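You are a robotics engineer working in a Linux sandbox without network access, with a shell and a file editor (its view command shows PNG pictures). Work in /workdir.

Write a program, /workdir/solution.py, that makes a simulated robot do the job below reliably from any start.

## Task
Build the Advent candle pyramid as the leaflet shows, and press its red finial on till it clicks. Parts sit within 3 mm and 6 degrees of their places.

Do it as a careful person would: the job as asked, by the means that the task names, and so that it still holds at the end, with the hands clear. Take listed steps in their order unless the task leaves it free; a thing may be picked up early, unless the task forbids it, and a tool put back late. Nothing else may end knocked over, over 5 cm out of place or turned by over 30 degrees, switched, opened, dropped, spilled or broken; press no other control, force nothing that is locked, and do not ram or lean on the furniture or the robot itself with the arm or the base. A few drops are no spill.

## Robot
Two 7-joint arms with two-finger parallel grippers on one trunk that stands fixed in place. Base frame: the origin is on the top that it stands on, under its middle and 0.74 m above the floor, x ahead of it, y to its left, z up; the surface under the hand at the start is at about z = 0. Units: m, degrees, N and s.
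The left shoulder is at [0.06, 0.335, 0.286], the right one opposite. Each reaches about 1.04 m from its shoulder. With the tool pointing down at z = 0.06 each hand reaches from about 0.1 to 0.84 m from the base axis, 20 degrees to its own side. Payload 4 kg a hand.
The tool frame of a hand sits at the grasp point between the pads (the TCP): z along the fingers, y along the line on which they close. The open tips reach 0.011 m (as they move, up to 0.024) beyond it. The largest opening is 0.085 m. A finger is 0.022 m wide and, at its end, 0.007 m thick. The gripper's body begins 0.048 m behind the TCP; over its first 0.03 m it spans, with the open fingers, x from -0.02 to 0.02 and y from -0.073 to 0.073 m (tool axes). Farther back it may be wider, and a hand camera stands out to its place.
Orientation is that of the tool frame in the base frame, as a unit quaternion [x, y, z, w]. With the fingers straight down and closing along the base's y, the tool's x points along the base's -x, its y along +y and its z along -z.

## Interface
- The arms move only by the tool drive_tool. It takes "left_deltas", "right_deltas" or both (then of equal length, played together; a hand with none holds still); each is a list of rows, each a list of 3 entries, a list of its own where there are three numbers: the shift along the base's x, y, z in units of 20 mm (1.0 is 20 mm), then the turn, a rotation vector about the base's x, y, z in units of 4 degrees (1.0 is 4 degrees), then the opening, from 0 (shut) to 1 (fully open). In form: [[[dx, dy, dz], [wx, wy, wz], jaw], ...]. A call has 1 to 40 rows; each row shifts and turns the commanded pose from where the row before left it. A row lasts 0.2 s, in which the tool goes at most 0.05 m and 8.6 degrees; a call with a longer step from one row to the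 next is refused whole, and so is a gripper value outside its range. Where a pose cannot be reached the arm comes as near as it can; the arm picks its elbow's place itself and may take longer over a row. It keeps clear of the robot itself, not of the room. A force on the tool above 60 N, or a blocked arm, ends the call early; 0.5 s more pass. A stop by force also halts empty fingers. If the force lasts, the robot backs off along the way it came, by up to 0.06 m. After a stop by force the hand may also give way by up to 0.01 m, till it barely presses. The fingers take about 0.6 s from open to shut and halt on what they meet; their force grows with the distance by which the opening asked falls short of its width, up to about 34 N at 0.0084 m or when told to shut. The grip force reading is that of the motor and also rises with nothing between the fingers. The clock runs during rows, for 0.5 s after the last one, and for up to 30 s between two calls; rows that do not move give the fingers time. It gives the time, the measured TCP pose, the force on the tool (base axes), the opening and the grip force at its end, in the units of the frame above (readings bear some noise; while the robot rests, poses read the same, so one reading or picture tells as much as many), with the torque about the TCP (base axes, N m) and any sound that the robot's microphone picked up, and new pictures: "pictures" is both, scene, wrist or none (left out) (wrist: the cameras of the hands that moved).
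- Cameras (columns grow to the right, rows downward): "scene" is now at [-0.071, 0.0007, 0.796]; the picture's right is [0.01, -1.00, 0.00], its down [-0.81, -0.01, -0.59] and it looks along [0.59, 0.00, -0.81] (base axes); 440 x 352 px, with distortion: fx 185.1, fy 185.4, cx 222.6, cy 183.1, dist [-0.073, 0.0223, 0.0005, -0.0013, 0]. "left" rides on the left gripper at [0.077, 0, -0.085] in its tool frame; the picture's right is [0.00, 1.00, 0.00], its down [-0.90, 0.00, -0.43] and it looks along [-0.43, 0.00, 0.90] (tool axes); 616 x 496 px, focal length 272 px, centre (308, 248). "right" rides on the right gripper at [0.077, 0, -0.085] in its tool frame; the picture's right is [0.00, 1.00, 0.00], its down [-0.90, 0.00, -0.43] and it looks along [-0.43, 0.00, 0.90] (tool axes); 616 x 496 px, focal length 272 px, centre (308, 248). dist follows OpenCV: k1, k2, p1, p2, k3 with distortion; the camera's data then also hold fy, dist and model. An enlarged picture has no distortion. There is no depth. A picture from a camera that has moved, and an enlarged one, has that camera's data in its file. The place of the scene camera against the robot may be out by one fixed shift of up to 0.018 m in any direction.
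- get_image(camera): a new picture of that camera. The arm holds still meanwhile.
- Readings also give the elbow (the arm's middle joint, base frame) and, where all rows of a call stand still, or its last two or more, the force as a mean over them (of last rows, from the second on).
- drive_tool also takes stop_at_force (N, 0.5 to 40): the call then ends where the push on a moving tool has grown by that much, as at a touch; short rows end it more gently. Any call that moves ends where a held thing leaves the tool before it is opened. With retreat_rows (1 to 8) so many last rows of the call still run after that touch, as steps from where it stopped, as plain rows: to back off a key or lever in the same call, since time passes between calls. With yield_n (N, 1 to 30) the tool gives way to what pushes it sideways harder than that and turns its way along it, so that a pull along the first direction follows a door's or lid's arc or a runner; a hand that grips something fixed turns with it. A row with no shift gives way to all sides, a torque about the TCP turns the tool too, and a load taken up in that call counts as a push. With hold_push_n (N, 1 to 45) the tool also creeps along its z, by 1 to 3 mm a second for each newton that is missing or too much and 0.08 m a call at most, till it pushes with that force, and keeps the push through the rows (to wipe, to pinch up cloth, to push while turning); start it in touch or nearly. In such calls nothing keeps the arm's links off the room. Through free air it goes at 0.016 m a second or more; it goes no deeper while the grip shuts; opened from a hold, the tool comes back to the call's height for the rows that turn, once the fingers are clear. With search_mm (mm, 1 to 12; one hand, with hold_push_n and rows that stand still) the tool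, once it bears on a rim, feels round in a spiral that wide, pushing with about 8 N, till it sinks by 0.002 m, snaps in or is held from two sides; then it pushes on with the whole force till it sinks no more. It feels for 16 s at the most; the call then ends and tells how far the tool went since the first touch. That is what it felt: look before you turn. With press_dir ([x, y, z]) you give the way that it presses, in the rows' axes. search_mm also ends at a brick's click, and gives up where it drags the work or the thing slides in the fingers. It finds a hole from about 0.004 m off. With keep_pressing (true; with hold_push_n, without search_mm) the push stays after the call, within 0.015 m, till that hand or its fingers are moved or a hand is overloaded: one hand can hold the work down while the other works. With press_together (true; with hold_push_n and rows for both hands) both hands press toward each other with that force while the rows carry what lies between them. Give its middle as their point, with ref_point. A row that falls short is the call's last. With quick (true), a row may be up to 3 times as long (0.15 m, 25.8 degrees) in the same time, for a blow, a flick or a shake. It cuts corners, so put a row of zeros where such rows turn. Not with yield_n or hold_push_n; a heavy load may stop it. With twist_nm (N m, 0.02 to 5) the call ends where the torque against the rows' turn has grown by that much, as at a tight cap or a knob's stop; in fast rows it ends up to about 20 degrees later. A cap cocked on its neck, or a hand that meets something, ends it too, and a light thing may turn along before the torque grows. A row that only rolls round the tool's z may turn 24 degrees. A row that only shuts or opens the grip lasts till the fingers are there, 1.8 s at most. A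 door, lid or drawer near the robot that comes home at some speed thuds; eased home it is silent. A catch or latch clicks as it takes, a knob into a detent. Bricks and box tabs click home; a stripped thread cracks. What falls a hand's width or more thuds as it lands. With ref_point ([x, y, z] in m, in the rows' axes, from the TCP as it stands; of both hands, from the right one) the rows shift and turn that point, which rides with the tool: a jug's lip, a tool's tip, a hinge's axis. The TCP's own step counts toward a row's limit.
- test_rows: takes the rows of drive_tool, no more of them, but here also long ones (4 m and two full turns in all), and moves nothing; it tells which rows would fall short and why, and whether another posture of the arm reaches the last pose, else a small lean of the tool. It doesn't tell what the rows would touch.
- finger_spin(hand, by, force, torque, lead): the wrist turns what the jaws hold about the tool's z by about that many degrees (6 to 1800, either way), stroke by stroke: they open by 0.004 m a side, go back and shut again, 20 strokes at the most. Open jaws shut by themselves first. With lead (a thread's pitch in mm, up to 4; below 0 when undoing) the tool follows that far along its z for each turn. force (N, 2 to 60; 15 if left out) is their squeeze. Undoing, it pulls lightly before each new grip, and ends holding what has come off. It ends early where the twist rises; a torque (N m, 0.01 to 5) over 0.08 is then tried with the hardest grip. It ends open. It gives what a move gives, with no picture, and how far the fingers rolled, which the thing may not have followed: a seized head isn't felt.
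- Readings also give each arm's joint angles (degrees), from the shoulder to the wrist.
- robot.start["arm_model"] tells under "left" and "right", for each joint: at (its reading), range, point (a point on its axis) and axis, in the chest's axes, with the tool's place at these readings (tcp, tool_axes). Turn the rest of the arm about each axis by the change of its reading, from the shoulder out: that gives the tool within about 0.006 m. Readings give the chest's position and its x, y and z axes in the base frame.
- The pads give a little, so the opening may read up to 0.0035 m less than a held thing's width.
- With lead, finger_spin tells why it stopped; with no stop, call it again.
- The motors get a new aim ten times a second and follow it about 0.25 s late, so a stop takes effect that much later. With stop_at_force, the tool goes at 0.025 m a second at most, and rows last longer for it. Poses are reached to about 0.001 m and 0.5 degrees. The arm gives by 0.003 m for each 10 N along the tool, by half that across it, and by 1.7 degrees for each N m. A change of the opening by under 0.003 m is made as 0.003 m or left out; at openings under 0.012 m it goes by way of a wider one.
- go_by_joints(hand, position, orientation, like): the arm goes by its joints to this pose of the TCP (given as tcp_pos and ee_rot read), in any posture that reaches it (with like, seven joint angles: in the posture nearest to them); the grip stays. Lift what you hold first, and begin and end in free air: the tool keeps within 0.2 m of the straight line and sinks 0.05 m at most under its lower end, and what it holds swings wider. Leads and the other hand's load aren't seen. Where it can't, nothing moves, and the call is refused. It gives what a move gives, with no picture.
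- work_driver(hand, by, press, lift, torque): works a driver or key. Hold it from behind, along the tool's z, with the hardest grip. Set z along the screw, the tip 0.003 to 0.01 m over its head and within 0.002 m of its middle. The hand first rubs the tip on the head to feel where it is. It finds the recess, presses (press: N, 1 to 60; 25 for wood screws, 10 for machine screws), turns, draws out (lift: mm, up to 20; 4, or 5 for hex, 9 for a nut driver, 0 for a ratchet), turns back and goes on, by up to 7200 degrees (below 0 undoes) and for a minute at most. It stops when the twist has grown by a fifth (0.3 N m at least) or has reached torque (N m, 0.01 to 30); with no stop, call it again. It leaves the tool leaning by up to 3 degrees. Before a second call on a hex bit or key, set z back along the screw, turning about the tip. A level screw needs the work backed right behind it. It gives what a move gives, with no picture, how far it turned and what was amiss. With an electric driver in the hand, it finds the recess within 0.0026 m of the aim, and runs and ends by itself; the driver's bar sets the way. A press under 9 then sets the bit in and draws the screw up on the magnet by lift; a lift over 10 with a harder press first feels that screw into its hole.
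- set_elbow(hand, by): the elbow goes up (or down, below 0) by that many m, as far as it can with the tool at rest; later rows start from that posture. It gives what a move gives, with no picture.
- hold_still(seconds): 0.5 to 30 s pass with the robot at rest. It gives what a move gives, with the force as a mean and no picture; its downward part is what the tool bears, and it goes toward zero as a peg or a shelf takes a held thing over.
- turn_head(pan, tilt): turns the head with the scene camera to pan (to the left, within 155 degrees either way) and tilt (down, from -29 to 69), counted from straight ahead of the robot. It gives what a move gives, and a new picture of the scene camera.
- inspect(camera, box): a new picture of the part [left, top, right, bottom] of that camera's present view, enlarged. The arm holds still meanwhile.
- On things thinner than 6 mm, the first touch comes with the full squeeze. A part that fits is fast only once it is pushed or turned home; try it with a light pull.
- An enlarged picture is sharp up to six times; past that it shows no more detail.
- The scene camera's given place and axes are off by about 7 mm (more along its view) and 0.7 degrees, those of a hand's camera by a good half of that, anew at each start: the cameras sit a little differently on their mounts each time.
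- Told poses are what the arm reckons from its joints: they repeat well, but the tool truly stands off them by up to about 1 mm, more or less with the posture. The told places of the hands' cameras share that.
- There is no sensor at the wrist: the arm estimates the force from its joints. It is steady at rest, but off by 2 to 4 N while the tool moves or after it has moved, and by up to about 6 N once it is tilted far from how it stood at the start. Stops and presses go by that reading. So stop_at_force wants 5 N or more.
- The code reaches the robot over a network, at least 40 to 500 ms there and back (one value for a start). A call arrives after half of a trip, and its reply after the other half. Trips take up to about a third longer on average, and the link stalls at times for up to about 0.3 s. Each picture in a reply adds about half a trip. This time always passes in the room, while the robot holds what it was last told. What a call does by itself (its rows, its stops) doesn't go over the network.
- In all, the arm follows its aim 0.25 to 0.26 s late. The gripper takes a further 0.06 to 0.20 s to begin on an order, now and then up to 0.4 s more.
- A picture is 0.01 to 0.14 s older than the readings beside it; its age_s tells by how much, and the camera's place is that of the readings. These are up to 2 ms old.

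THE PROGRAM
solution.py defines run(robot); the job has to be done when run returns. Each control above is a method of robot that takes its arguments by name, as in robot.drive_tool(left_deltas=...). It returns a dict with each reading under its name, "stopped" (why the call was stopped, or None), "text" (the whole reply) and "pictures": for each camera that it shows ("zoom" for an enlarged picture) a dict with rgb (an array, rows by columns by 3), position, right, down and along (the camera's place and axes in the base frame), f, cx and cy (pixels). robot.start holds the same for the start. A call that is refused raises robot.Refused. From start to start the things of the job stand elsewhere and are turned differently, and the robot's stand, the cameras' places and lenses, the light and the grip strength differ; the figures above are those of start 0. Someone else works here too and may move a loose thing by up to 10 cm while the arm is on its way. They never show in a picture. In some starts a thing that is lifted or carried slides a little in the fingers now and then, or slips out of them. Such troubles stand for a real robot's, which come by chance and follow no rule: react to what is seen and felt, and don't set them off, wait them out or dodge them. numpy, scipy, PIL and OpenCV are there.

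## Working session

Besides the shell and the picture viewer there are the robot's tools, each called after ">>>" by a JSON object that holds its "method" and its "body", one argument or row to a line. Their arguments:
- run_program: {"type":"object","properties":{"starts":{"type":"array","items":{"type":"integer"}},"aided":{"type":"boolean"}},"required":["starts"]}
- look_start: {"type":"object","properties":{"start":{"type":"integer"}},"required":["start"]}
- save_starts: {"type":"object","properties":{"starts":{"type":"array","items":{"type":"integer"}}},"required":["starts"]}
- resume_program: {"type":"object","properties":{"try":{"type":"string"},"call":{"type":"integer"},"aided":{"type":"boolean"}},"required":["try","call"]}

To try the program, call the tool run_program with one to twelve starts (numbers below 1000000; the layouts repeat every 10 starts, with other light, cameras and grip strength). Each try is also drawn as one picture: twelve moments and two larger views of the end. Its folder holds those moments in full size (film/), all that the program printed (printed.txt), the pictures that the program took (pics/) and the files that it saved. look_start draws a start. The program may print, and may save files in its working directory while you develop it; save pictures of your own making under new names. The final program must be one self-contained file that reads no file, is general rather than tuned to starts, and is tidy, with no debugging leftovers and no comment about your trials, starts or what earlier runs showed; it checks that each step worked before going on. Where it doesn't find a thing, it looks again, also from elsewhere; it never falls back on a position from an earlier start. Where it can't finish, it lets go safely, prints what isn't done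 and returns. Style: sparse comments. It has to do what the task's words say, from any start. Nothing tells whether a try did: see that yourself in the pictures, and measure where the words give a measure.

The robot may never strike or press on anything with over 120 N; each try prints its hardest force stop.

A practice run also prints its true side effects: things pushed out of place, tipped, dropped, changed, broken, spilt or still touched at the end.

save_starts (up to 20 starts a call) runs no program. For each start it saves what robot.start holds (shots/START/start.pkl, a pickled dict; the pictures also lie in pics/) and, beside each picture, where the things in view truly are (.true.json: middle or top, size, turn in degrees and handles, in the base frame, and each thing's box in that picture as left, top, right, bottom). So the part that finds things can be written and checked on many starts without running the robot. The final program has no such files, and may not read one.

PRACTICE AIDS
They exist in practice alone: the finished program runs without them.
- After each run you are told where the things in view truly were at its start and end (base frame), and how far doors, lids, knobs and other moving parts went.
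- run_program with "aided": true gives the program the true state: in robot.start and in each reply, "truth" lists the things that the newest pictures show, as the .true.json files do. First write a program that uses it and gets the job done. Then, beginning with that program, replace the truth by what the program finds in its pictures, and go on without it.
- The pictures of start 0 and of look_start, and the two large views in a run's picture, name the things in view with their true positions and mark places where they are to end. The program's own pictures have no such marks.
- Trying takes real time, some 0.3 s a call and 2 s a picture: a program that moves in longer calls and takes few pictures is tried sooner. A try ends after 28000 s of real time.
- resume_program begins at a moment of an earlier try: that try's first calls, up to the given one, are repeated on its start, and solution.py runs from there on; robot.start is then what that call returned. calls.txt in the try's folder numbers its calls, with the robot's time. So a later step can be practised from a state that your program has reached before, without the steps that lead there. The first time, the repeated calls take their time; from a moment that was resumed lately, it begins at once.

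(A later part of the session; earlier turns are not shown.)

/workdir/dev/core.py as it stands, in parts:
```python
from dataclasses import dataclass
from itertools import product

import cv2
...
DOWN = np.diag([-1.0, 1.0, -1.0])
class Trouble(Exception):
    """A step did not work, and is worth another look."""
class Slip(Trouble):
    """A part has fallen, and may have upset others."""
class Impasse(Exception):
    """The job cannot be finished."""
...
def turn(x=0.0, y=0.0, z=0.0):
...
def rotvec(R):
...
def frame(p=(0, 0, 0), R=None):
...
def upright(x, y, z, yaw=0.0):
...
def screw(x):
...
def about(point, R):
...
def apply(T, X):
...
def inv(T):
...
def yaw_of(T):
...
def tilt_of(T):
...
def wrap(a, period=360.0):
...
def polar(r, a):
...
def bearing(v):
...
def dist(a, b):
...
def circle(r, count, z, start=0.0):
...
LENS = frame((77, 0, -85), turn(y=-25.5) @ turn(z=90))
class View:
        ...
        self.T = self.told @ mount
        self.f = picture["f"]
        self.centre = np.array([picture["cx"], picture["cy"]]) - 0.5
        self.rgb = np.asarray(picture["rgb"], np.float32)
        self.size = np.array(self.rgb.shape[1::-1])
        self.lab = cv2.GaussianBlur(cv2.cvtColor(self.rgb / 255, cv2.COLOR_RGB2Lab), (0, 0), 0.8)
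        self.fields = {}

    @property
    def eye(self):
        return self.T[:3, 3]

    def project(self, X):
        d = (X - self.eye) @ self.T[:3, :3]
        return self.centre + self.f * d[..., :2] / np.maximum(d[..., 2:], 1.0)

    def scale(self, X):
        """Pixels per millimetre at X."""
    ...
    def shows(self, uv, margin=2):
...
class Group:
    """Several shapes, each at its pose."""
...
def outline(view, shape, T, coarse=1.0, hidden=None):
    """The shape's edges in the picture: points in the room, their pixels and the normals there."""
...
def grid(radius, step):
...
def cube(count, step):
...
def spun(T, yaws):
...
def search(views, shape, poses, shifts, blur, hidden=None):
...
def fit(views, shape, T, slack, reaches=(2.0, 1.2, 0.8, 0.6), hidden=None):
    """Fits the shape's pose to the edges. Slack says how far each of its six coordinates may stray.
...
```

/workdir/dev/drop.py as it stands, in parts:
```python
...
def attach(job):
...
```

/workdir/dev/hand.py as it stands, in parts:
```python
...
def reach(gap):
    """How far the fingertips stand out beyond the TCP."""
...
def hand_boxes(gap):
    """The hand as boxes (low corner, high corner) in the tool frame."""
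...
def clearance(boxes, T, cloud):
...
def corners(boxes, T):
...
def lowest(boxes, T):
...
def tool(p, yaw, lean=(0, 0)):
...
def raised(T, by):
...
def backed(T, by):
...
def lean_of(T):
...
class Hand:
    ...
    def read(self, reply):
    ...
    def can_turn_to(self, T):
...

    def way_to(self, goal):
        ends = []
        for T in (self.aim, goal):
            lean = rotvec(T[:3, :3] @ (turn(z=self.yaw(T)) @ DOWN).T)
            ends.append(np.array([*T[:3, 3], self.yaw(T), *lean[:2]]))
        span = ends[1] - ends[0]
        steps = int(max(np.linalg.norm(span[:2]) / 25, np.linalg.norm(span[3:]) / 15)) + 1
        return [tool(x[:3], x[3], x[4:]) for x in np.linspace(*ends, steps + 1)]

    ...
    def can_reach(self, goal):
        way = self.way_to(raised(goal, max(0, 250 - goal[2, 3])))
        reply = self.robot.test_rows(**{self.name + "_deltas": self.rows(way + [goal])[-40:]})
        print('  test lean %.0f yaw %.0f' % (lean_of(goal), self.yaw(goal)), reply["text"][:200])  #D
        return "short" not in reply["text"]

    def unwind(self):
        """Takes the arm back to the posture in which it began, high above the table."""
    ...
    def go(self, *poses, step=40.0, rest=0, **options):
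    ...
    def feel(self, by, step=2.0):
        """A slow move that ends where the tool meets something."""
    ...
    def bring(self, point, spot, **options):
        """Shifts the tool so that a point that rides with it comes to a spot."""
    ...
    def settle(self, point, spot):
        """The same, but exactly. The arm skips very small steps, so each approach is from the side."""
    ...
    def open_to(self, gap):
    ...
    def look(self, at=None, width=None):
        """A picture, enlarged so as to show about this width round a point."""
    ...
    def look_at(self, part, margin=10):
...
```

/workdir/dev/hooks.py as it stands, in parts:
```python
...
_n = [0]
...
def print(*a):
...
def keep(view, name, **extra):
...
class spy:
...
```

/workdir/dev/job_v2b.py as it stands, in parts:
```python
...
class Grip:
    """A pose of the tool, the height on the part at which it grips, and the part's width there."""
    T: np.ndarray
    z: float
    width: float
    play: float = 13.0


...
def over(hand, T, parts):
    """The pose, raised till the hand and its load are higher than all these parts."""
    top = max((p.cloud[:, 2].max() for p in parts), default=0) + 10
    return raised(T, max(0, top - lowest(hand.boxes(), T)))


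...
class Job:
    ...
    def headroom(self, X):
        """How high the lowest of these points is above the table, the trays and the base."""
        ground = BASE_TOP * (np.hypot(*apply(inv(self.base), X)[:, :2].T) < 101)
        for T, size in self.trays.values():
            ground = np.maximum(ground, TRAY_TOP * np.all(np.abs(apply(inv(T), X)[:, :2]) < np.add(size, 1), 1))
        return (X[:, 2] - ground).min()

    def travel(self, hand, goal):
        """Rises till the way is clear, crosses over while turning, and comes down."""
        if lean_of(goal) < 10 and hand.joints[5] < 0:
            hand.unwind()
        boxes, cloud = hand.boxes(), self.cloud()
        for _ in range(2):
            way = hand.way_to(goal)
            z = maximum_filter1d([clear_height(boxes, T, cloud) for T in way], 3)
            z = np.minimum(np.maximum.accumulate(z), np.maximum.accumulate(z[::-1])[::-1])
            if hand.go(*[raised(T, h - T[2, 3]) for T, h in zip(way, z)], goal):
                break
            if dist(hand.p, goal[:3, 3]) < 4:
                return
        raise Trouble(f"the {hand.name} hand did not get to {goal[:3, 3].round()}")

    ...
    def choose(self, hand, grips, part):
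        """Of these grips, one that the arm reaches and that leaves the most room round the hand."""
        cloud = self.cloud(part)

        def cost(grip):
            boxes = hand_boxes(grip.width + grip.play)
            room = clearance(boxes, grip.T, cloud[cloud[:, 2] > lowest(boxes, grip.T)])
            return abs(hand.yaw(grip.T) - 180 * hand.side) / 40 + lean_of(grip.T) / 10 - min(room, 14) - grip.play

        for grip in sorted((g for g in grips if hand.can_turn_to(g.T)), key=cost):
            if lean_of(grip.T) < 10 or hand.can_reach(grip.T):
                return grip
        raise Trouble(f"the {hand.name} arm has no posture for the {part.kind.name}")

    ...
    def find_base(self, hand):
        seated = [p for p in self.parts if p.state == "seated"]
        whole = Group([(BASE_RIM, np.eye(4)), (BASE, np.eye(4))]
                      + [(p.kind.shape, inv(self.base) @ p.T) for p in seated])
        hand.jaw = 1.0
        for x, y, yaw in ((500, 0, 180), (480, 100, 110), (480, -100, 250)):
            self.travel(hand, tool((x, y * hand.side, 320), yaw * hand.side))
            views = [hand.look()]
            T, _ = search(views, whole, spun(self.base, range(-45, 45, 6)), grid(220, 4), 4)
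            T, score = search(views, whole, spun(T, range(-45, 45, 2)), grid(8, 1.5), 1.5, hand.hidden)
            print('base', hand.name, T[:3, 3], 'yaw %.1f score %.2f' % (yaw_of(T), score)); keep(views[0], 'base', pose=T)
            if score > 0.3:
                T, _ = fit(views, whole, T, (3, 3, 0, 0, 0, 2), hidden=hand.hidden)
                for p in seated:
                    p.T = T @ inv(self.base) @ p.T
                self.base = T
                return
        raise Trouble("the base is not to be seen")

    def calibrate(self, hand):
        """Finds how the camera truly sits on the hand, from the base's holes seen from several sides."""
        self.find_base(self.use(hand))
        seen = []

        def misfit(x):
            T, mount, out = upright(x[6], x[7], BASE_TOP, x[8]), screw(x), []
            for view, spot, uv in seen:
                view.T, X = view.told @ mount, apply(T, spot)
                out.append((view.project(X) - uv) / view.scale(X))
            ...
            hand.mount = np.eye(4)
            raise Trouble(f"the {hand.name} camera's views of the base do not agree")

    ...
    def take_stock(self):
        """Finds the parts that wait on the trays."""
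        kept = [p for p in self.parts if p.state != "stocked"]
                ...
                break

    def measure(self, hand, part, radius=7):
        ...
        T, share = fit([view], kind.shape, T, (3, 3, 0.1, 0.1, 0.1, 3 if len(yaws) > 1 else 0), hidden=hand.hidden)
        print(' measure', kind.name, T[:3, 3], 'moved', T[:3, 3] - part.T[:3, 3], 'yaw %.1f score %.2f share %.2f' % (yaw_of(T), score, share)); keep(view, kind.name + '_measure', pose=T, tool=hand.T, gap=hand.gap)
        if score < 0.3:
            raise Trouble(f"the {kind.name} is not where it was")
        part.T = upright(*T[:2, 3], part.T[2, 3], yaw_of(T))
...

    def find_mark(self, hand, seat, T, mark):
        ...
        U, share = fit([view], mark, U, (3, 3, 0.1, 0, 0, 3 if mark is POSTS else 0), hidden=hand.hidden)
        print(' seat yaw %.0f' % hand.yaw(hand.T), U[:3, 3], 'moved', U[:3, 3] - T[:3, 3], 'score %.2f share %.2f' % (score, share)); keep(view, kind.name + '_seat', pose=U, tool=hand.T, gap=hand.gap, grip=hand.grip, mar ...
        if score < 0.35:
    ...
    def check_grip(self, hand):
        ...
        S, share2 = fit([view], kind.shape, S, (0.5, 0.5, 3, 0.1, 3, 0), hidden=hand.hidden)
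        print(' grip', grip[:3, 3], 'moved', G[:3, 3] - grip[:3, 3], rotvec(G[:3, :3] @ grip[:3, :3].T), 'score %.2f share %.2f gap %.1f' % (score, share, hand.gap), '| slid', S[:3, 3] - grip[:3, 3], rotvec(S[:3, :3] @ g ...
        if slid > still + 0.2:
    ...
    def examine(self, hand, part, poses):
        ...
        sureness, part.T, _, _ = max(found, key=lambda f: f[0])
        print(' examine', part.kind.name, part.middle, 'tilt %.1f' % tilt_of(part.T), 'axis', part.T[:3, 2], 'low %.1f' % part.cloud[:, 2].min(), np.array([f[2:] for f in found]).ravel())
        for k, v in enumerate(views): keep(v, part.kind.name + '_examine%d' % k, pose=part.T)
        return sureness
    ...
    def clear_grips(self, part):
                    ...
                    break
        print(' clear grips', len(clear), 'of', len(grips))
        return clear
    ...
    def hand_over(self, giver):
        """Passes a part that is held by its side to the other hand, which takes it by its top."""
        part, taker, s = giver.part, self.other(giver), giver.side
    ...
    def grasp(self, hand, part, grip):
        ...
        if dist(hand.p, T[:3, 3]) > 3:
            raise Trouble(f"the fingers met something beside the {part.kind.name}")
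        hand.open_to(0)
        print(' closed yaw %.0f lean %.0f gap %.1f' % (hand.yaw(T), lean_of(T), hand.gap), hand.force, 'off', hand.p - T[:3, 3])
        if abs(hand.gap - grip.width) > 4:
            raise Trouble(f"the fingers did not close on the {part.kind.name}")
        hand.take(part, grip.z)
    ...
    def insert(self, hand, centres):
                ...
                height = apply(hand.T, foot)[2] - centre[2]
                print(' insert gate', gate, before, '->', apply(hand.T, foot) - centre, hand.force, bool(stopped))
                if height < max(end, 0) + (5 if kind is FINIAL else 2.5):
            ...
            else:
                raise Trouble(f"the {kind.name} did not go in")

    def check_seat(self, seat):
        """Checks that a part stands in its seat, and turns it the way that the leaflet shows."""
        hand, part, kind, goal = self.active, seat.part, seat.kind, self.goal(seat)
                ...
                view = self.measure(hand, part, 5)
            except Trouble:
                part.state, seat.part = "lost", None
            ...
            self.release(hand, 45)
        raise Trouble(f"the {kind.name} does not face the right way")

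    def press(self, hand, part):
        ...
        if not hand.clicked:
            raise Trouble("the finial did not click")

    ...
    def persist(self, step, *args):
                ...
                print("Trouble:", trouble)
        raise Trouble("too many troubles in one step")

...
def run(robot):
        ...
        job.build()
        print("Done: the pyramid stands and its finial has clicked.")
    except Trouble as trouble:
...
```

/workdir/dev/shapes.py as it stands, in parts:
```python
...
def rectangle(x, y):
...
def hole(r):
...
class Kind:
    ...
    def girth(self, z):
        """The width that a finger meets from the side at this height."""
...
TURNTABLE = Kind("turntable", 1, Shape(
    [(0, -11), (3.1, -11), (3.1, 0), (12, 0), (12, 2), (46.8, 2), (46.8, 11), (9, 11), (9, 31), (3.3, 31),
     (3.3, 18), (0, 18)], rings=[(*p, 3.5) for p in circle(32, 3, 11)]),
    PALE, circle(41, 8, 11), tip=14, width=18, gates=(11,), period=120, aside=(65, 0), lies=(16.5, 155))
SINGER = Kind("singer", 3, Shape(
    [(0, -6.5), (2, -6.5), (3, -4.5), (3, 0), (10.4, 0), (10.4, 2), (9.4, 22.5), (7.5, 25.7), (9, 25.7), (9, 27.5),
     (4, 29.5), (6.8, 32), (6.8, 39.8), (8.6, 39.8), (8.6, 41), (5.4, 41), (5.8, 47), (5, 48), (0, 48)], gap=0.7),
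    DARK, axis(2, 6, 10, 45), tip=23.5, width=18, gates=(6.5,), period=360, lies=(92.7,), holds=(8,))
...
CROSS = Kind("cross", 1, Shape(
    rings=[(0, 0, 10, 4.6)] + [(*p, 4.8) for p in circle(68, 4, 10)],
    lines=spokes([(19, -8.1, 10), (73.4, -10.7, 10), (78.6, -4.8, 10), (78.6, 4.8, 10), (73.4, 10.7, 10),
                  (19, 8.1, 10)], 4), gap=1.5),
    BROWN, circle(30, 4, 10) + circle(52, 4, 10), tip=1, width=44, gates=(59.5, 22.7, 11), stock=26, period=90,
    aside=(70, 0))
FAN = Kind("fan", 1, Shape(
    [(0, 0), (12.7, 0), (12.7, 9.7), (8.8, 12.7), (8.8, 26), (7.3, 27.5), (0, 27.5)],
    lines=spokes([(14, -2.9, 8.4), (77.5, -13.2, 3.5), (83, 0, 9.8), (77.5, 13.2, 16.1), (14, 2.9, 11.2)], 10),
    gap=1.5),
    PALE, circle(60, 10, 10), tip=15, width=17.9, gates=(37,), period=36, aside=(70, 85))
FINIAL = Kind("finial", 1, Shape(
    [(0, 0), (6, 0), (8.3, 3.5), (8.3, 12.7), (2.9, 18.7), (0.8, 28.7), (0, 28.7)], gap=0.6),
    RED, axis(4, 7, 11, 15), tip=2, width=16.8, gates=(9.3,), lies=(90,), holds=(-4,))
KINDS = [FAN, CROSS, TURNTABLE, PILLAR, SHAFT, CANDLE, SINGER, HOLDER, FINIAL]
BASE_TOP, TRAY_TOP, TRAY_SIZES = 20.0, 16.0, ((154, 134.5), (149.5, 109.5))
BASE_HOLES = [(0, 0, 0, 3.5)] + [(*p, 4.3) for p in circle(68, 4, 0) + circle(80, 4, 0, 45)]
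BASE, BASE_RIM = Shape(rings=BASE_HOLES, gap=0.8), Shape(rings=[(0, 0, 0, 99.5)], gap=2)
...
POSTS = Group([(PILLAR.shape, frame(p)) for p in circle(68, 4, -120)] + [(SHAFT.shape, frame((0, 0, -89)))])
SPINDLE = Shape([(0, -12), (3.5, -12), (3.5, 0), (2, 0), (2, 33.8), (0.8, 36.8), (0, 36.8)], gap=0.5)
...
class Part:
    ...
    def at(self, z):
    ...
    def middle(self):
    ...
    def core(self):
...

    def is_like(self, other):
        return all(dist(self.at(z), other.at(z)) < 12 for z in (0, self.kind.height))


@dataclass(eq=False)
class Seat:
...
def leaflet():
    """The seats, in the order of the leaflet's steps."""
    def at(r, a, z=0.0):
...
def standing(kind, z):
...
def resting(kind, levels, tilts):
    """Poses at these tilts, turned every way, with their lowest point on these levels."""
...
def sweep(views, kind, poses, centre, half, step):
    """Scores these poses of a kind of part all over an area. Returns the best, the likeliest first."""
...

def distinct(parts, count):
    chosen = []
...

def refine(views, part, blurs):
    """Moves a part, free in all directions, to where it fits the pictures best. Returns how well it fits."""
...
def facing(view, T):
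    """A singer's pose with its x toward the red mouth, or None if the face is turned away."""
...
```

```bash
cd /workdir && cat > dev/job.py <<'E'


# ---------------------------------------------------------------- grips

@dataclass(eq=False)
class Grip:
    """A pose of the tool, the height on the part at which it grips, and the part's width there."""
    T: np.ndarray
    z: float
    width: float
    play: float = 13.0
    drawback: float = 0.0


def top_grips(part, tip=None):
    kind = part.kind
    tip = kind.tip if tip is None else tip
    spins = range(45, 360, 90) if kind is CROSS else range(0, 360, 15)
    return [Grip(T @ frame((0, 0, tip + reach(kind.width)), DOWN), tip, kind.width) for T in spun(part.T, spins)]


def side_grips(part):
    kind, grips = part.kind, []
    for z in {*kind.holds, *np.arange(5, kind.height - 10, 12)}:
        width = kind.girth(z)
        for depth, yaw, slant in product((7, 4.5, 2), (0, 180), (0, -20, 20, -40, 40)):
            T = tool(part.at(z), bearing(part.T[:3, 2]) + yaw) @ frame(R=turn(y=slant))
            T = backed(T, reach(width) - depth)
            if width < 60 and T[:3, 2] @ part.T[:3, 2] > -0.77:
                drawback = abs(slant) / 4 + 10 * (z not in kind.holds) + 20 * (not top_is_free(kind, inv(T) @ part.T))
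                grips.append(Grip(T, z, width, drawback=drawback))
    return grips


def covered_to(grip):
    """Up to what height the fingers cover a part that sits so between them."""
    return apply(inv(grip), list(product((-11, 11), [0], (4, 24))))[:, 2].max()


def top_is_free(kind, grip):
    return grip[2, 2] > -0.2 and covered_to(grip) < max(kind.tip, 8)


def held_by_top(hand):
    return hand.grip[2, 2] < -0.85


def hover(kind, T):
    return backed(T, max(kind.height - kind.tip + 15, 45))


def clear_height(boxes, T, cloud):
    T = raised(T, max(0, BASE_TOP + 15 - lowest(boxes, T)))
    while clearance(boxes, T, cloud) < 14:
        T = raised(T, 8)
    return T[2, 3]


def over(hand, T, parts):
    """The pose, raised till the hand and its load are higher than all these parts."""
    top = max((p.cloud[:, 2].max() for p in parts), default=0) + 10
    return raised(T, max(0, top - lowest(hand.boxes(), T)))


# ---------------------------------------------------------------- the job

class Job:
    def __init__(self, robot):
        self.troubles = (Trouble, robot.Refused)
        self.hands = [Hand(robot, "left"), Hand(robot, "right")]
        self.active, self.shaken = self.hands[0], False
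        self.base, self.trays, self.parts, self.seats = upright(480, 0, BASE_TOP), {}, [], leaflet()
        self.turntable = next(seat for seat in self.seats if seat.kind is TURNTABLE)

    # ------------------------------------------------------------ what is where

    def known(self, without=None):
        gone = [without] + [hand.part for hand in self.hands]
        return [p for p in self.parts if p.state != "lost" and p not in gone]

    def cloud(self, without=None):
        return np.concatenate([np.zeros((0, 3))] + [p.cloud for p in self.known(without)])

    def headroom(self, X):
        """How high the lowest of these points is above the table, the trays and the base."""
        ground = BASE_TOP * (np.hypot(*apply(inv(self.base), X)[:, :2].T) < 101)
        for T, size in self.trays.values():
            ground = np.maximum(ground, TRAY_TOP * np.all(np.abs(apply(inv(T), X)[:, :2]) < np.add(size, 1), 1))
        return (X[:, 2] - ground).min()

    def room(self, part, X):
        """How far these points are, seen from above, from the other parts and from the steps that they lie beside."""
        things = [self.cloud(part)]
        if X[:, 2].min() < TRAY_TOP:
            things += [apply(self.base, circle(100, 100, 0))]
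            things += [apply(T, rectangle(*size).cloud) for T, size in self.trays.values()]
        return cdist(X[:, :2], np.concatenate(things)[:, :2]).min(1)

    def goal(self, seat):
        T = seat.on.part.T if seat.on else self.base
        return upright(*T[:3, 3], yaw_of(T)) @ seat.offset

    def note_move(self, seat, by):
        """Notes that the part in a seat, or the base for none, has moved with all that it bears."""
        if seat:
            seat.part.T = by @ seat.part.T
        else:
            self.base = by @ self.base
        for borne in self.seats:
            if borne.on is seat and borne.part:
                self.note_move(borne, by)

    # ------------------------------------------------------------ moving about

    def travel(self, hand, goal):
        """Rises till the way is clear, crosses over while turning, and comes down."""
        if lean_of(goal) < 10 and hand.joints[5] < 0:
            hand.unwind()
        boxes, cloud = hand.boxes(), self.cloud()
        for _ in range(2):
            way = hand.way_to(goal)
            z = maximum_filter1d([clear_height(boxes, T, cloud) for T in way], 3)
            z = np.minimum(np.maximum.accumulate(z), np.maximum.accumulate(z[::-1])[::-1])
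            if hand.go(*[raised(T, h - T[2, 3]) for T, h in zip(way, z)], goal):
                break
            if dist(hand.p, goal[:3, 3]) < 4:
                return
        raise Trouble(f"the {hand.name} hand did not get to {goal[:3, 3].round()}")

    def park(self, hand):
        rest = tool((450, 400 * hand.side, 300), 120 * hand.side)
        if dist(hand.p, rest[:3, 3]) > 10:
            self.travel(hand, rest)

    def other(self, hand):
        return self.hands[hand is self.hands[0]]

    def use(self, hand):
        self.park(self.other(hand))
        self.active = hand
        return hand

    def hand_for(self, spot):
        return self.use(self.hands[int(spot[1] < 0)])

    def choose(self, hand, grips, part):
        """Of these grips, one that the arm reaches and that leaves the most room round the hand."""
        cloud = self.cloud(part)

        def cost(grip):
            boxes = hand_boxes(grip.width + grip.play)
            room = min(clearance(boxes, grip.T, cloud[cloud[:, 2] > lowest(boxes, grip.T)]), 14) + grip.play
            return grip.drawback + abs(hand.yaw(grip.T) - 180 * hand.side) / 40 + lean_of(grip.T) / 10 - room

        for grip in sorted((g for g in grips if hand.can_turn_to(g.T)), key=cost):
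            if lean_of(grip.T) < 10 or hand.can_reach(grip.T):
                b = hand_boxes(grip.width + grip.play); print(' chose z %.0f play %.0f drawback %.0f room %.1f' % (grip.z, grip.play, grip.drawback, clearance(b, grip.T, cloud[cloud[:, 2] > lowest(b, grip.T)])))  #D
                return grip
        raise Trouble(f"the {hand.name} hand has no way to the {part.kind.name}")

    def clear_grips(self, part, grips):
        """Those of the grips with which the hand meets nothing, each opened as wide as there is room for."""
        cloud = self.cloud(part)

        def is_clear(grip):
            boxes = hand_boxes(grip.width + grip.play)
            return (self.headroom(corners(boxes, grip.T)) > 0.5 and clearance(boxes[4:], grip.T, part.cloud) > 1
                    and all(clearance(boxes, backed(grip.T, back), cloud) > 1 for back in (0, 25, 50)))

        tries = ([grip, replace(grip, play=6.0)] for grip in grips if lean_of(grip.T) < 50)
        return [grip for widths in tries if (grip := next(filter(is_clear, widths), None))]

    # ------------------------------------------------------------ finding things

    def find_base(self, hand):
        whole = Group([(BASE_RIM, np.eye(4)), (BASE, np.eye(4))]
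                      + [(s.kind.shape, inv(self.base) @ s.part.T) for s in self.seats if s.part])
        hand.jaw = 1.0
        for x, y, yaw in ((500, 0, 180), (480, 100, 110), (480, -100, 250)):
            self.travel(hand, tool((x, y * hand.side, 320), yaw * hand.side))
            views = [hand.look()]
            T, _ = search(views, whole, spun(self.base, range(-42, 45, 6)), grid(220, 4), 4)
            T, score = search(views, whole, spun(T, range(-44, 45, 2)), grid(8, 1.5), 1.5, hand.hidden)
            print('base', hand.name, T[:3, 3], 'yaw %.1f score %.2f' % (yaw_of(T), score)); keep(views[0], 'base', pose=T)  #D
            if score > 0.3:
                T, _ = fit(views, whole, T, (3, 3, 0, 0, 0, 2), hidden=hand.hidden)
                return self.note_move(None, T @ inv(self.base))
        raise Trouble("the base is not to be seen")

    def calibrate(self, hand):
        """Finds how the camera truly sits on the hand, from the base's holes seen from several sides."""
        self.find_base(self.use(hand))
        seen = []

        def misfit(x):
            T, mount, out = upright(x[6], x[7], BASE_TOP, x[8]), screw(x), []
            for view, spot, uv in seen:
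                view.T, X = view.told @ mount, apply(T, spot)
                out.append((view.project(X) - uv) / view.scale(X))
            return np.append(out, x[:6] * [0.03, 0.03, 0.03, 0.3, 0.3, 0.3])

        for yaw, rise, back, aside in ((225, 150, 0, 0), (260, 100, 50, 0), (180, 190, 0, 60), (180, 90, 50, 0),
                                       (135, 170, 30, -60), (90, 110, 50, 0), (45, 190, 0, 0)):
            yaw *= hand.side
            self.travel(hand, tool(self.base[:3, 3] + [*(polar(back, yaw) + polar(aside, yaw + 90)), rise], yaw))
            view = hand.look(self.base[:3, 3], 190)
            T, _ = search([view], BASE, spun(self.base, (-2, 0, 2)), grid(20, 1.5), 1.5, hand.hidden)
            T, _ = fit([view], BASE, T, (9, 9, 9, 2, 2, 5), hidden=hand.hidden)
            for *spot, r in BASE_HOLES:
                U, share = fit([view], hole(r), T @ frame(spot), (1, 1, 0, 0, 0, 0), (1.0, 0.8), hand.hidden)
                uv = view.project(U[:3, 3])
                if share > 0.65 and view.shows(uv, 15):
                    seen.append((view, spot, uv))
            guess = [0] * 6 + [*self.base[:2, 3], yaw_of(self.base)]
            best = least_squares(misfit, guess, loss="soft_l1", f_scale=0.2)
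            hand.mount, self.base = screw(best.x), upright(*best.x[6:8], BASE_TOP, best.x[8])
        print('cal', hand.name, len(seen), best.x.round(2), best.fun.std().round(3))  #D
        hand.calibrated = len(seen) >= 25 and best.fun.std() < 0.5
        if not hand.calibrated:
            hand.mount = np.eye(4)
            raise Trouble(f"the {hand.name} camera's views of the base do not agree")

    def survey(self, hand, shift):
        """Finds the tray on this hand's side. Returns what seems to stand there."""
        views, s = [], hand.side
        hand.jaw = 1.0
        for x, y, yaw in ((490, 400, 180), (500, 200, 20)):
            self.travel(hand, tool((x - abs(shift), s * (y + shift), 300), s * yaw))
            views.append(hand.look())
        poses = spun(upright(470, 315 * s, TRAY_TOP), range(-20, 21, 2))
        trays = [(*search(views, rectangle(*size), poses, grid(130, 4), 4), size) for size in TRAY_SIZES]
        T, score, size = max(trays, key=lambda tray: tray[1])
        self.trays[s] = fit(views, rectangle(*size), T, (4, 4, 0, 0, 0, 2), (5, 3, 2), hand.hidden)[0], size
        print('tray', self.trays[s][0][:3, 3], 'yaw %.1f score %.2f' % (yaw_of(self.trays[s][0]), score), size)  #D
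        return [sighting for kind in KINDS for sighting in
                sweep(views, kind, standing(kind, kind.stock), T[:2, 3], (150, 150), 4 if kind.wide else 2)]

    def take_stock(self):
        """Finds the parts that wait on the trays."""
        kept = [p for p in self.parts if p.state != "stocked"]
        for shift in (0, -40, 40):
            sightings = [s for hand in (self.active, self.other(self.active))
                         for s in self.survey(self.use(hand), shift)]
            self.parts = list(kept)
            for score, part in sorted(sightings, key=lambda s: -s[0]):
                kind = part.kind
                free = all(dist(part.T[:2, 3], p.T[:2, 3]) > max(kind.radius, p.kind.radius) + 5 for p in self.parts)
                if score > 0.4 and free and sum(p.kind is kind for p in self.parts) < kind.count:
                    self.parts.append(part)
            print('found', len(self.parts), ' '.join('%s %.2f' % (p.kind.name[:3], s) for s, p in sorted(sightings, key=lambda s: -s[0]) if p in self.parts))  #D
            if len(self.parts) == len(self.seats):
                break

    def measure(self, hand, part, radius=7):
        """Looks at a standing part and corrects its pose. Returns the picture, or None if the part is not there."""
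        kind, view = part.kind, hand.look_at(part, radius + 4)
        yaws = {TURNTABLE: range(-60, 60, 3), CROSS: range(-6, 7), FAN: range(-18, 18)}.get(kind, [0])
        T, score = search([view], kind.shape, spun(part.T, yaws), grid(radius, 1), 1, hand.hidden)
        T, _ = fit([view], kind.shape, T, (3, 3, 0.1, 0.1, 0.1, 3 * kind.wide), hidden=hand.hidden)
        print(' measure', kind.name, T[:3, 3], 'moved', T[:3, 3] - part.T[:3, 3], 'yaw %.1f score %.2f share %.2f' % (yaw_of(T), score, _)); keep(view, kind.name + '_measure', pose=T, tool=hand.T, gap=hand.gap)  #D
        if score < 0.33:
            return None
        part.T = upright(*T[:2, 3], part.T[2, 3], yaw_of(T))
        return view

    def find_mark(self, hand, seat, T, mark):
        view = hand.look(T[:3, 3], 190 if mark is POSTS else 50)
        yaws = range(-3, 4) if mark is POSTS else [0]
        U, score = search([view], mark, spun(T, yaws), grid(6, 0.7), 0.7, hand.hidden)
        U, _ = fit([view], mark, U, (3, 3, 0.1, 0, 0, 3 if mark is POSTS else 0), hidden=hand.hidden)
        print(' seat yaw %.0f' % hand.yaw(hand.T), U[:3, 3], 'moved', U[:3, 3] - T[:3, 3], 'score %.2f share %.2f' % (score, _)); keep(view, seat.kind.name + '_seat', pose=U, tool=hand.T, gap=hand.gap, grip=hand.grip, mark=[k for k, v in globals().items() if v is mark])  #D
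        if score < 0.33:
            raise Trouble(f"the seat of the {seat.kind.name} is not where it was")
        return U

    def find_turn(self, hand):
        """Sees how the turntable stands, by its holes and the singers in them."""
        T = self.turntable.part.T
        borne = [(s.kind.shape, s.offset) for s in self.seats if s.on is self.turntable and s.part]
        whole, view = Group([(TURNTABLE.shape, np.eye(4)), *borne]), hand.look(T[:3, 3] + [0, 0, 25], 130)
        U, _ = search([view], whole, spun(T, range(-180, 180, 4)), grid(4, 2), 2, hand.hidden)
        U, score = search([view], whole, spun(U, range(-3, 4)), grid(2, 1), 1, hand.hidden)
        U, _ = fit([view], whole, U, (2, 2, 0.1, 0, 0, 3), hidden=hand.hidden)
        print(' turn %.1f moved' % wrap(yaw_of(U) - yaw_of(self.base), 120), U[:3, 3] - T[:3, 3], 'by %.1f score %.2f' % (yaw_of(U @ inv(T)), score)); keep(view, 'turntable_turn', pose=U)  #D
        if score < 0.3:
            raise Trouble("the turntable is not where it was")
        spin = wrap(yaw_of(U) - yaw_of(T), 120 if sum(shape is SINGER.shape for shape, _ in borne) % 3 == 0 else 360)
        self.note_move(self.turntable, upright(*U[:2, 3], T[2, 3], yaw_of(T) + spin) @ inv(T))

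    def check_grip(self, hand):
        """Looks whether the held part has slid or swung in the fingers, and corrects its pose there."""
        kind, grip = hand.part.kind, hand.grip
        views = [hand.look_at(Part(kind, hand.T @ grip), 12)]
        views[0].T = LENS @ hand.mount
        poses = spun(grip, range(-14, 15, 2)) if kind.wide else [
            about((0, 0, 24), turn(x=roll)) @ grip for roll in (0, -1.5, 1.5, -3, 3)]
        slack = np.array([0.02, 1, 2, 0.1, 0.02, 3] if kind.wide else [0.02, 1, 2, 1.5, 0.02, 0])
        slides = np.array(list(product([0], (0, -1, 1), np.arange(-5, 13, 0.5))))
        G, score = search(views, kind.shape, poses, slides, 1, hand.hidden)
        swung = [about((0, 0, 18), turn(y=swing)) @ G for swing in range(-16, 17)]
        S, better = search(views, kind.shape, swung, np.array(list(product((0, -1, 1), [0], range(-4, 5)))), 1,
                           hand.hidden)
        if better > score + 0.1:
            G, _ = fit(views, kind.shape, S, np.maximum(slack, (0.5, 0, 0, 0, 3, 0)), hidden=hand.hidden)
            print('SWUNG')  #D
        else:
            G, _ = fit(views, kind.shape, G, slack, hidden=hand.hidden)
            if abs(G[2, 3] - grip[2, 3]) > 1.5: print('SLID')  #D
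            if abs(G[2, 3] - grip[2, 3]) < 1.5:
                G[2, 3] = grip[2, 3]
        print(' grip', grip[:3, 3], 'moved', G[:3, 3] - grip[:3, 3], rotvec(G[:3, :3] @ grip[:3, :3].T), 'score %.2f share %.2f gap %.1f' % (score, _, hand.gap), '| slid', S[:3, 3] - grip[:3, 3], rotvec(S[:3, :3] @ grip[:3, :3].T), '%.2f vs %.2f share 0' % (better, score)); keep(views[0], kind.name + '_grip', pose=G, slid=S, before=grip, gap=hand.gap)  #D
        if max(score, better) > 0.33:
            hand.grip = G
        if score > 0.45:
            hand.middle = apply(G, (0, 0, kind.tip))[1]

    # ------------------------------------------------------------ fallen parts

    def look_round(self, hand, part, poses):
        views = []
        for T in poses:
            self.travel(hand, T)
            views.append(hand.look_at(part, 25))
        return views

    def is_loose(self, found):
        """Whether a sighting is clear of the parts whose places are known."""
        return all(cdist(found.core, p.core).min() > 10 for p in self.known())

    def suspects(self, part, poses):
        """What may be a fallen part: first round where it was last, then all over the table."""
        kind, last = part.kind, np.clip(part.middle[:2], (380, -450), (560, 450))
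        odd = resting(kind, (18, 50), (30, 55, 75, 115)) + resting(kind, (45, 75, 105, 135, 165), (0, *kind.lies))
        areas = [(last, (135, 225), poses), (last, (45, 290), poses + odd)]
        areas += [(centre, (135, 225), poses) for centre in product((540, 330), (0, 330, -330))]
        for centre, yaws, poses in areas:
            hand, views = self.hand_for(centre), []
            hand.jaw = 1.0
            for yaw in yaws:
                self.travel(hand, tool((*centre, 280), yaw * hand.side))
                views.append(hand.look())
                keep(views[-1], kind.name + '_seek', known=[(p.kind.name, p.T) for p in self.known()], poses=len(poses))  #D
            t0 = _time.process_time()  #D
            sightings = (p for score, p in sweep(views, kind, poses, centre, (150, 150), 3) if score > 0.2)
            rated = [(refine(views, p, [1.5]), p) for p in distinct(filter(self.is_loose, sightings), 16, [0.5])]
            print(' seek', centre, '%.0fs' % (_time.process_time() - t0), ' '.join('%d,%d,%d:%.2f' % (*p.middle, s) for s, p in sorted(rated, key=lambda r: -r[0])[:8]))  #D
            yield from [p for rating, p in sorted(rated, key=lambda r: -r[0]) if rating > 0.08 and self.is_loose(p)][:6]

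    def examine(self, guess, poses):
        """Finds from close by how a part lies. Returns None if there is no such part."""
        kind, hand = guess.kind, self.hand_for(guess.middle)
        spot = (*np.clip(guess.middle[:2], (340, -600), (640, 600)), guess.middle[2] + 110)
        near = [p for p in self.known() if dist(p.middle[:2], spot[:2]) < 100] + [guess]
        hand.jaw = 1.0
        views = self.look_round(hand, guess, [over(hand, tool(spot, a * hand.side), near) for a in (260, 160, 60)])
        rivals = [guess, Part(kind, guess.T @ about((0, 0, kind.height / 2), turn(x=180)))]
        rivals += distinct((p for _, p in sweep(views, kind, poses, guess.middle[:2], (0, 0), 2)), 4, [0, 1])
        rated = [(refine(views, p, (3, 2, 1)), p) for p in rivals]
        best = max(rated, key=lambda r: r[0]); print(' examine', kind.name, best[1].middle, 'tilt %.1f' % tilt_of(best[1].T), 'axis', best[1].T[:3, 2], 'low %.1f' % best[1].cloud[:, 2].min(), np.array([(r[0], 1) for r in rated]).ravel()); [keep(v, kind.name + '_examine%d' % k, pose=best[1].T) for k, v in enumerate(views)]  #D
        rated = [(rating * sum(len(outline(v, kind.shape, p.T)[0]) for v in views) ** 0.5, p)
                 for rating, p in rated if rating > 0.15 and self.is_loose(p)]
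        return max(rated, key=lambda r: r[0])[1] if rated else None

    def seek(self, part, seat):
        kind, ruled_out = part.kind, []
        levels = {0, 18, max(18, round(self.goal(seat)[2, 3]))}
        poses = [T for z in levels for T in standing(kind, z)] + resting(kind, levels, kind.lies)
        expected, part.state = [Part(kind, part.T)] * (part.state == "fallen"), "lost"
        for guess in chain(expected, self.suspects(part, poses)):
            if all(dist(guess.middle, spot) > 12 for spot in ruled_out):
                ruled_out.append(guess.middle)
                if found := self.examine(guess, poses):
                    part.T, part.state = found.T, "fallen"
                    return
        raise Impasse(f"the fallen {kind.name} is nowhere to be seen")

    def retrieve(self, part, seat):
        """Picks up a fallen part, or else draws it toward a place where that can be done."""
        self.seek(part, seat)
        hand = self.hand_for(part.middle)
        grips = top_grips(part) + top_grips(part, part.kind.tip + 3) + (side_grips(part) if tilt_of(part.T) > 35 else [])
        grips = self.clear_grips(part, [grip for grip in grips if hand.can_turn_to(grip.T)])
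        print(' clear grips', len(grips))  #D
        if not grips:
            return self.drag(hand, part)
        grip = self.choose(hand, grips, part)
        hand.jaw = (grip.width + grip.play) / 85
        self.travel(hand, backed(grip.T, 50))
        self.grasp(hand, part, grip)
        hand.go(raised(hand.aim, 30), step=7)

    def drag(self, hand, part):
        """Rolls or slides a part a little toward free room, with the shut fingertips on top of it."""
        X = part.cloud
        tops = X[X[:, 2] > X[:, 2].max() - 1.5]
        strokes = {}
        for heading, ahead, top in product(range(0, 360, 30), (0, 5), tops[::len(tops) // 6 + 1]):
            way = np.append(polar(1, heading), 0)
            gain = np.minimum(self.room(part, part.core + 10 * way), 40).mean()
            for yaw in (heading, heading + 180):
                T = tool(top + ahead * way + [0, 0, reach(0)], yaw)
                start, end = (Grip(frame(s * way) @ T, 0, -6, 6, ahead / 5 - 10 * gain) for s in (0, 20 - 2 * ahead))
                if len(self.clear_grips(part, [start, end])) == 2:
                    strokes[start] = end.T[:3, 3] - T[:3, 3]
        start = self.choose(hand, strokes, part)
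        hand.jaw = 0.0
        self.travel(hand, raised(start.T, 15))
        hand.feel((0, 0, -20))
        print(' drag', strokes[start], 'touch', hand.p - start.T[:3, 3])  #D
        hand.go(frame(strokes[start] - [0, 0, 1.2]) @ hand.aim, step=3, touching=True, stop_at_force=15)
        hand.go(raised(hand.aim, 30), step=5)
        part.T = frame(strokes[start] / 2) @ part.T

    def lay_down(self, hand):
        """Lays the held part across a free patch of the table."""
        part, (x, _, z) = hand.part, hand.grip[:3, 2]
        level = frame(R=turn(y=0 if part.kind.wide else np.clip(wrap(bearing((x, z)), 180), -40, 40)))
        poses = [tool((345, y, 0), yaw * hand.side) @ level for y in range(-120, 121, 30) for yaw in (90, 270)]
        poses = [raised(T, -lowest(hand.boxes(), T)) for T in poses]
        T = max(poses, key=lambda T: self.room(part, Part(part.kind, T @ hand.grip).cloud).min())
        print(' lay down', T[:3, 3], 'lean %.0f' % lean_of(T))  #D
        self.travel(hand, raised(T, 40))
        hand.feel((0, 0, -42))
        part.T, part.state = hand.T @ hand.grip, "fallen"
        self.release(hand, 60)

    def hand_over(self, giver):
        """Passes a part that is held by its side to the other hand, which takes it by its top."""
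        part, taker, s = giver.part, self.other(giver), giver.side
        kind, along = part.kind, giver.grip[:3, 2]
        lean, tip = np.degrees(np.arccos(-along[2])) / 2, max(kind.tip, covered_to(giver.grip) + 1)
        offer = tool((470, 20 * s, 150), s * (270 if along[0] < 0 else 90), (-s * lean, 0))
        take = tool((470, -20 * s, 150), -s * 180, (s * lean, 0))
        rise = max(clear_height(hand.boxes(), T, self.cloud()) for hand, T in ((giver, offer), (taker, take))) - 130
        self.travel(giver, raised(offer, rise))
        part.T = giver.T @ giver.grip

        def top_grip():
            return min(top_grips(part, tip), key=lambda grip: np.linalg.norm(rotvec(grip.T[:3, :3] @ take[:3, :3].T)))

        self.active, taker.jaw = taker, 1.0
        views = self.look_round(taker, part, spun(backed(top_grip().T, kind.height - tip + 50), (-50, 50, 0)))
        T, _ = search(views, kind.shape, [part.T], cube(5, 1.5), 2)
        T, score = search(views, kind.shape, [T], cube(3, 0.5), 1)
        T, _ = fit(views, kind.shape, T, (2, 2, 2, 0.5, 0.1, 0.1))
        print(' offered', kind.name, T[:3, 3] - part.T[:3, 3], rotvec(T[:3, :3] @ part.T[:3, :3].T), 'score %.2f share %.2f' % (score, _)); [keep(v, kind.name + '_offered%d' % k, pose=T, before=part.T) for k, v in enumerate(views)]  #D
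        if score < 0.25:
            self.lay_down(self.use(giver))
            return
        part.T = T
        self.grasp(taker, part, top_grip())
        self.release(giver, 80)

    # ------------------------------------------------------------ handling parts

    def grasp(self, hand, part, grip):
        T = grip.T @ frame((0, -hand.middle, 0))
        near, hand.jaw = backed(T, 12), (grip.width + grip.play) / 85
        hand.go(backed(T, (T[:3, 3] - hand.p) @ T[:3, 2]), near, step=20)
        hand.settle(np.zeros(3), near[:3, 3])
        hand.feel(12 * T[:3, 2], 4)
        if dist(hand.p, T[:3, 3]) > 3:
            raise Trouble(f"the fingers met something beside the {part.kind.name}")
        hand.open_to(0)
        print(' closed yaw %.0f lean %.0f gap %.1f' % (hand.yaw(T), lean_of(T), hand.gap), hand.force, 'off', hand.p - T[:3, 3])  #D
        if abs(hand.gap - grip.width) > 4 or hand.gap < 3.5:
            raise Trouble(f"the fingers did not close on the {part.kind.name}")
        hand.take(part, grip.z)

    def release(self, hand, back):
        hand.part = None
        hand.open_to(hand.gap + 12)
        hand.go(backed(hand.aim, back), step=12)

    def pick(self, part, seat):
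        hand, kind = self.hand_for(part.middle), part.kind
        grip = self.choose(hand, top_grips(part), part)
        hand.jaw, above = (grip.width + grip.play) / 85, hover(kind, grip.T)
        near = [p for p in self.parts if p.state == "stocked" and dist(p.T[:2, 3], part.T[:2, 3]) < 200]
        self.travel(hand, over(hand, above, near))
        view = self.measure(hand, part)
        if view and hand.p[2] > above[2, 3] + 10:
            hand.go(above, step=25)
            view = self.measure(hand, part)
        if not view:
            raise Trouble(f"the {kind.name} is not where it was")
        part.home, grips = part.T, top_grips(part)
        if kind is SINGER and (face := facing(view, part.T)) is not None:
            part.T = face
            grips = [g for g in grips if hand.can_turn_to(self.goal(seat) @ inv(face) @ g.T)]
        self.grasp(hand, part, self.choose(hand, grips, part))
        hand.go(raised(hand.aim, 20), step=7)

    def next_part(self, seat):
        """The part for a seat: a fallen one first, else the nearest."""
        goal = self.goal(seat)
        if all(p.state == "seated" for p in self.parts if p.kind is seat.kind):
            self.parts.append(Part(seat.kind, goal, state="lost"))
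        return min((p for p in self.parts if p.kind is seat.kind and p.state != "seated"),
                   key=lambda p: (p.state == "stocked", dist(p.T[:2, 3], goal[:2, 3])))

    def fetch(self, seat):
        """Returns a hand that holds a part for this seat by its top."""
        for _ in range(14):
            hand = next((self.use(hand) for hand in self.hands if hand.part), None)
            if not hand:
                part = self.next_part(seat)
                (self.pick if part.state == "stocked" else self.retrieve)(part, seat)
            elif held_by_top(hand):
                return hand
            elif top_is_free(seat.kind, hand.grip):
                self.hand_over(hand)
            else:
                self.lay_down(hand)
        raise Impasse(f"the fingers cannot get at the fallen {seat.kind.name}")

    def pose_for(self, hand, goal):
        """The pose of the tool that sets the held part at a goal, if need be turned another way."""
        kind = hand.part.kind
        exact, turned = ([Grip(T @ inv(hand.grip), kind.tip, kind.width) for T in spun(goal, np.arange(0, 360, step))]
                         for step in (kind.period or 15, 15))
        return self.choose(hand, exact if any(hand.can_turn_to(g.T) for g in exact) else turned, hand.part).T

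    def place(self, hand, seat):
        part, kind, goal = hand.part, seat.kind, self.goal(seat)
        pose = self.pose_for(hand, goal)
        spin = inv(goal) @ pose @ hand.grip
        above = raised(pose, max(50, kind.gates[0] + 20))
        aside = above @ frame((-kind.aside[0], kind.aside[1] * hand.side, 0))
        self.travel(hand, over(hand, aside, [p for p in self.parts if p.state == "seated"]))
        goal = self.find_mark(hand, seat, goal, seat.mark)
        if hand.p[2] > aside[2, 3] + 10 and not kind.wide:
            hand.go(aside, step=25)
            goal = self.find_mark(hand, seat, goal, seat.mark)
        centres = [goal[:3, 3]] * len(kind.gates)
        if kind is CROSS:
            collar = raised(np.eye(4), kind.gates[1])
            centres[:2] = [(inv(collar) @ self.find_mark(hand, seat, collar @ goal, SPINDLE))[:3, 3]] * 2
        if kind.wide:
            hand.go(raised(above, hand.p[2] - above[2, 3]), step=25)
        self.check_grip(hand)
        hand.go(raised(goal @ spin @ inv(hand.grip), kind.gates[0] + 10), step=15)
        self.insert(hand, (goal @ spin)[:3, :3], centres)
        part.T, part.state, seat.part = goal @ spin, "seated", part
        self.release(hand, max(kind.height - kind.tip + 15, 45))

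    def insert(self, hand, R, centres):
        """Lowers the held part onto its seat. Where it catches, it is lifted, looked at and tried a little aside."""
        kind = hand.part.kind
        ends = [gate + 3 for gate in kind.gates[1:]] + [-1.5]
        for k, (centre, gate, end) in enumerate(zip(centres, kind.gates, ends)):
            for aside in [(0, 0, 0)] * 2 + circle(1.2, 6, 0) + circle(2.4, 0 if k else 10, 0):
                foot, spot = hand.grip[:3, 3], centre + aside + [0, 0, gate + 3]
                if k == 0:
                    hand.settle(foot, spot)
                elif dist(apply(hand.T, foot)[:2], spot[:2]) > 0.7:
                    hand.bring(foot, spot, touching=True)
                start, before = hand.aim, apply(hand.T, foot) - centre
                stopped = hand.feel((0, 0, end - before[2]))
                print(' insert gate', gate, before, '->', apply(hand.T, foot) - centre, hand.force, bool(stopped))  #D
                if apply(hand.T, foot)[2] - centre[2] < max(end, 0) + (5 if kind is FINIAL else 2.5):
                    break
                hand.go(start, step=4, touching=k > 0)
                self.check_grip(hand)
                held = hand.aim @ hand.grip
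                if np.linalg.norm(rotvec(R @ held[:3, :3].T)) > 1.5:
                    hand.go(frame(held[:3, 3], R) @ inv(hand.grip), touching=k > 0)
            else:
                raise Trouble(f"the {kind.name} did not go in")

    def check_seat(self, hand, seat, yaw):
        """Looks at a seated part, from several sides if need be. Returns the picture, or None if the part is gone."""
        part, kind = seat.part, seat.kind
        for _ in range(3):
            T = hover(kind, tool(part.at(kind.tip + reach(kind.width)), yaw))
            if dist(hand.p, T[:3, 3]) > 10 or abs(wrap(hand.yaw(hand.aim) - yaw)) > 5:
                self.travel(hand, raised(T, clear_height(hand.boxes(), T, self.cloud()) - T[2, 3]))
            if view := self.measure(hand, part, 5):
                return view
            yaw = hand.next_yaw()
        part.state, seat.part, seat.done = "lost", None, False

    def twist(self, hand, part, by):
        """Takes a seated part again and moves it in its plane."""
        grips = [g for g in top_grips(part)
                 if hand.can_turn_to(by @ g.T) and abs(hand.yaw(by @ g.T) - hand.yaw(g.T)) < 150]
        grip = self.choose(hand, self.clear_grips(part, grips), part)
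        hand.jaw = (grip.width + grip.play) / 85
        self.travel(hand, hover(part.kind, grip.T))
        self.grasp(hand, part, grip)
        spot = (by @ part.T @ inv(hand.grip))[:2, 3]
        hand.go(frame((*spot, hand.aim[2, 3]), (by @ hand.aim)[:3, :3]), touching=True)
        hand.part = None
        hand.open_to(grip.width + grip.play)
        hand.go(hover(part.kind, hand.aim), step=12)

    def align(self, hand, seat):
        """Checks that a part stands in its seat, and turns it the way that the leaflet shows."""
        part, kind, yaw = seat.part, seat.kind, hand.yaw(hand.aim)
        for allowed in np.arange(2, 6, 0.4):
            view = self.check_seat(hand, seat, yaw)
            if not view:
                raise Slip(f"the {kind.name} has not stayed in its seat")
            if kind is SINGER:
                face, yaw = facing(view, part.T), hand.next_yaw()
                if face is None:
                    continue
                self.find_turn(hand)
                part.T = face
            spin = wrap(yaw_of(self.goal(seat)) - yaw_of(part.T), kind.period) if kind.period else 0.0
            print(' check', kind.name, 'off', part.T[:3, 3] - self.goal(seat)[:3, 3], 'error %.1f orbit 0' % spin)  #D
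            if abs(spin) < allowed:
                return
            by = about(part.T[:3, 3], turn(z=np.clip(spin, -120, 120)))
            self.twist(hand, part, by)
            part.T, yaw = by @ part.T, hand.yaw(hand.aim)
        raise Trouble(f"the {kind.name} does not face the right way")

    def lead_back(self, hand):
        """The turntable gives way to a touch. It is led back by a singer, or else by its hub."""
        table = self.turntable.part
        handles = [s.part for s in self.seats if s.kind is SINGER and s.part] or [table]
        for _ in range(6):
            off = wrap(yaw_of(self.base) - yaw_of(table.T), 120)
            handle = max(handles, key=lambda p: len(self.clear_grips(p, top_grips(p))))
            if abs(off) < 3 or not self.clear_grips(handle, top_grips(handle)):
                return
            print(' lead back %.1f' % off)  #D
            by = about(table.T[:3, 3], turn(z=np.clip(off, -20, 20)))
            self.twist(hand, handle, by)
            self.note_move(self.turntable, by)
            self.find_turn(hand)

    def press(self, hand, part):
        finger, top = np.array([0, 3.5, reach(0)]), part.at(part.kind.height)
        hand.open_to(0)
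        hand.settle(finger, top + [0, 0, 7])
        start, rest = hand.aim, hand.force[2]
        for depth in np.arange(1.5, 40, 1.5):
            stopped = hand.go(raised(start, -depth), touching=True)
            print(' press', apply(hand.T, finger) - top, hand.force)  #D
            if stopped or hand.clicked or hand.force[2] - rest > 50 or apply(hand.T, finger)[2] < top[2] - 8:
                break
        hand.go(raised(start, 20), step=6)
        hand.open_to(30)
        if not hand.clicked:
            raise Trouble("the finial did not click")

    def fill(self, seat):
        print(seat.kind.name, 'call', _n[0])  #D
        if not seat.part:
            self.place(self.fetch(seat), seat)
        hand = self.active
        self.align(hand, seat)
        if seat.kind is SINGER:
            self.lead_back(hand)
        if seat.kind is FINIAL and not any(h.clicked for h in self.hands):
            self.press(hand, seat.part)
            self.align(hand, seat)
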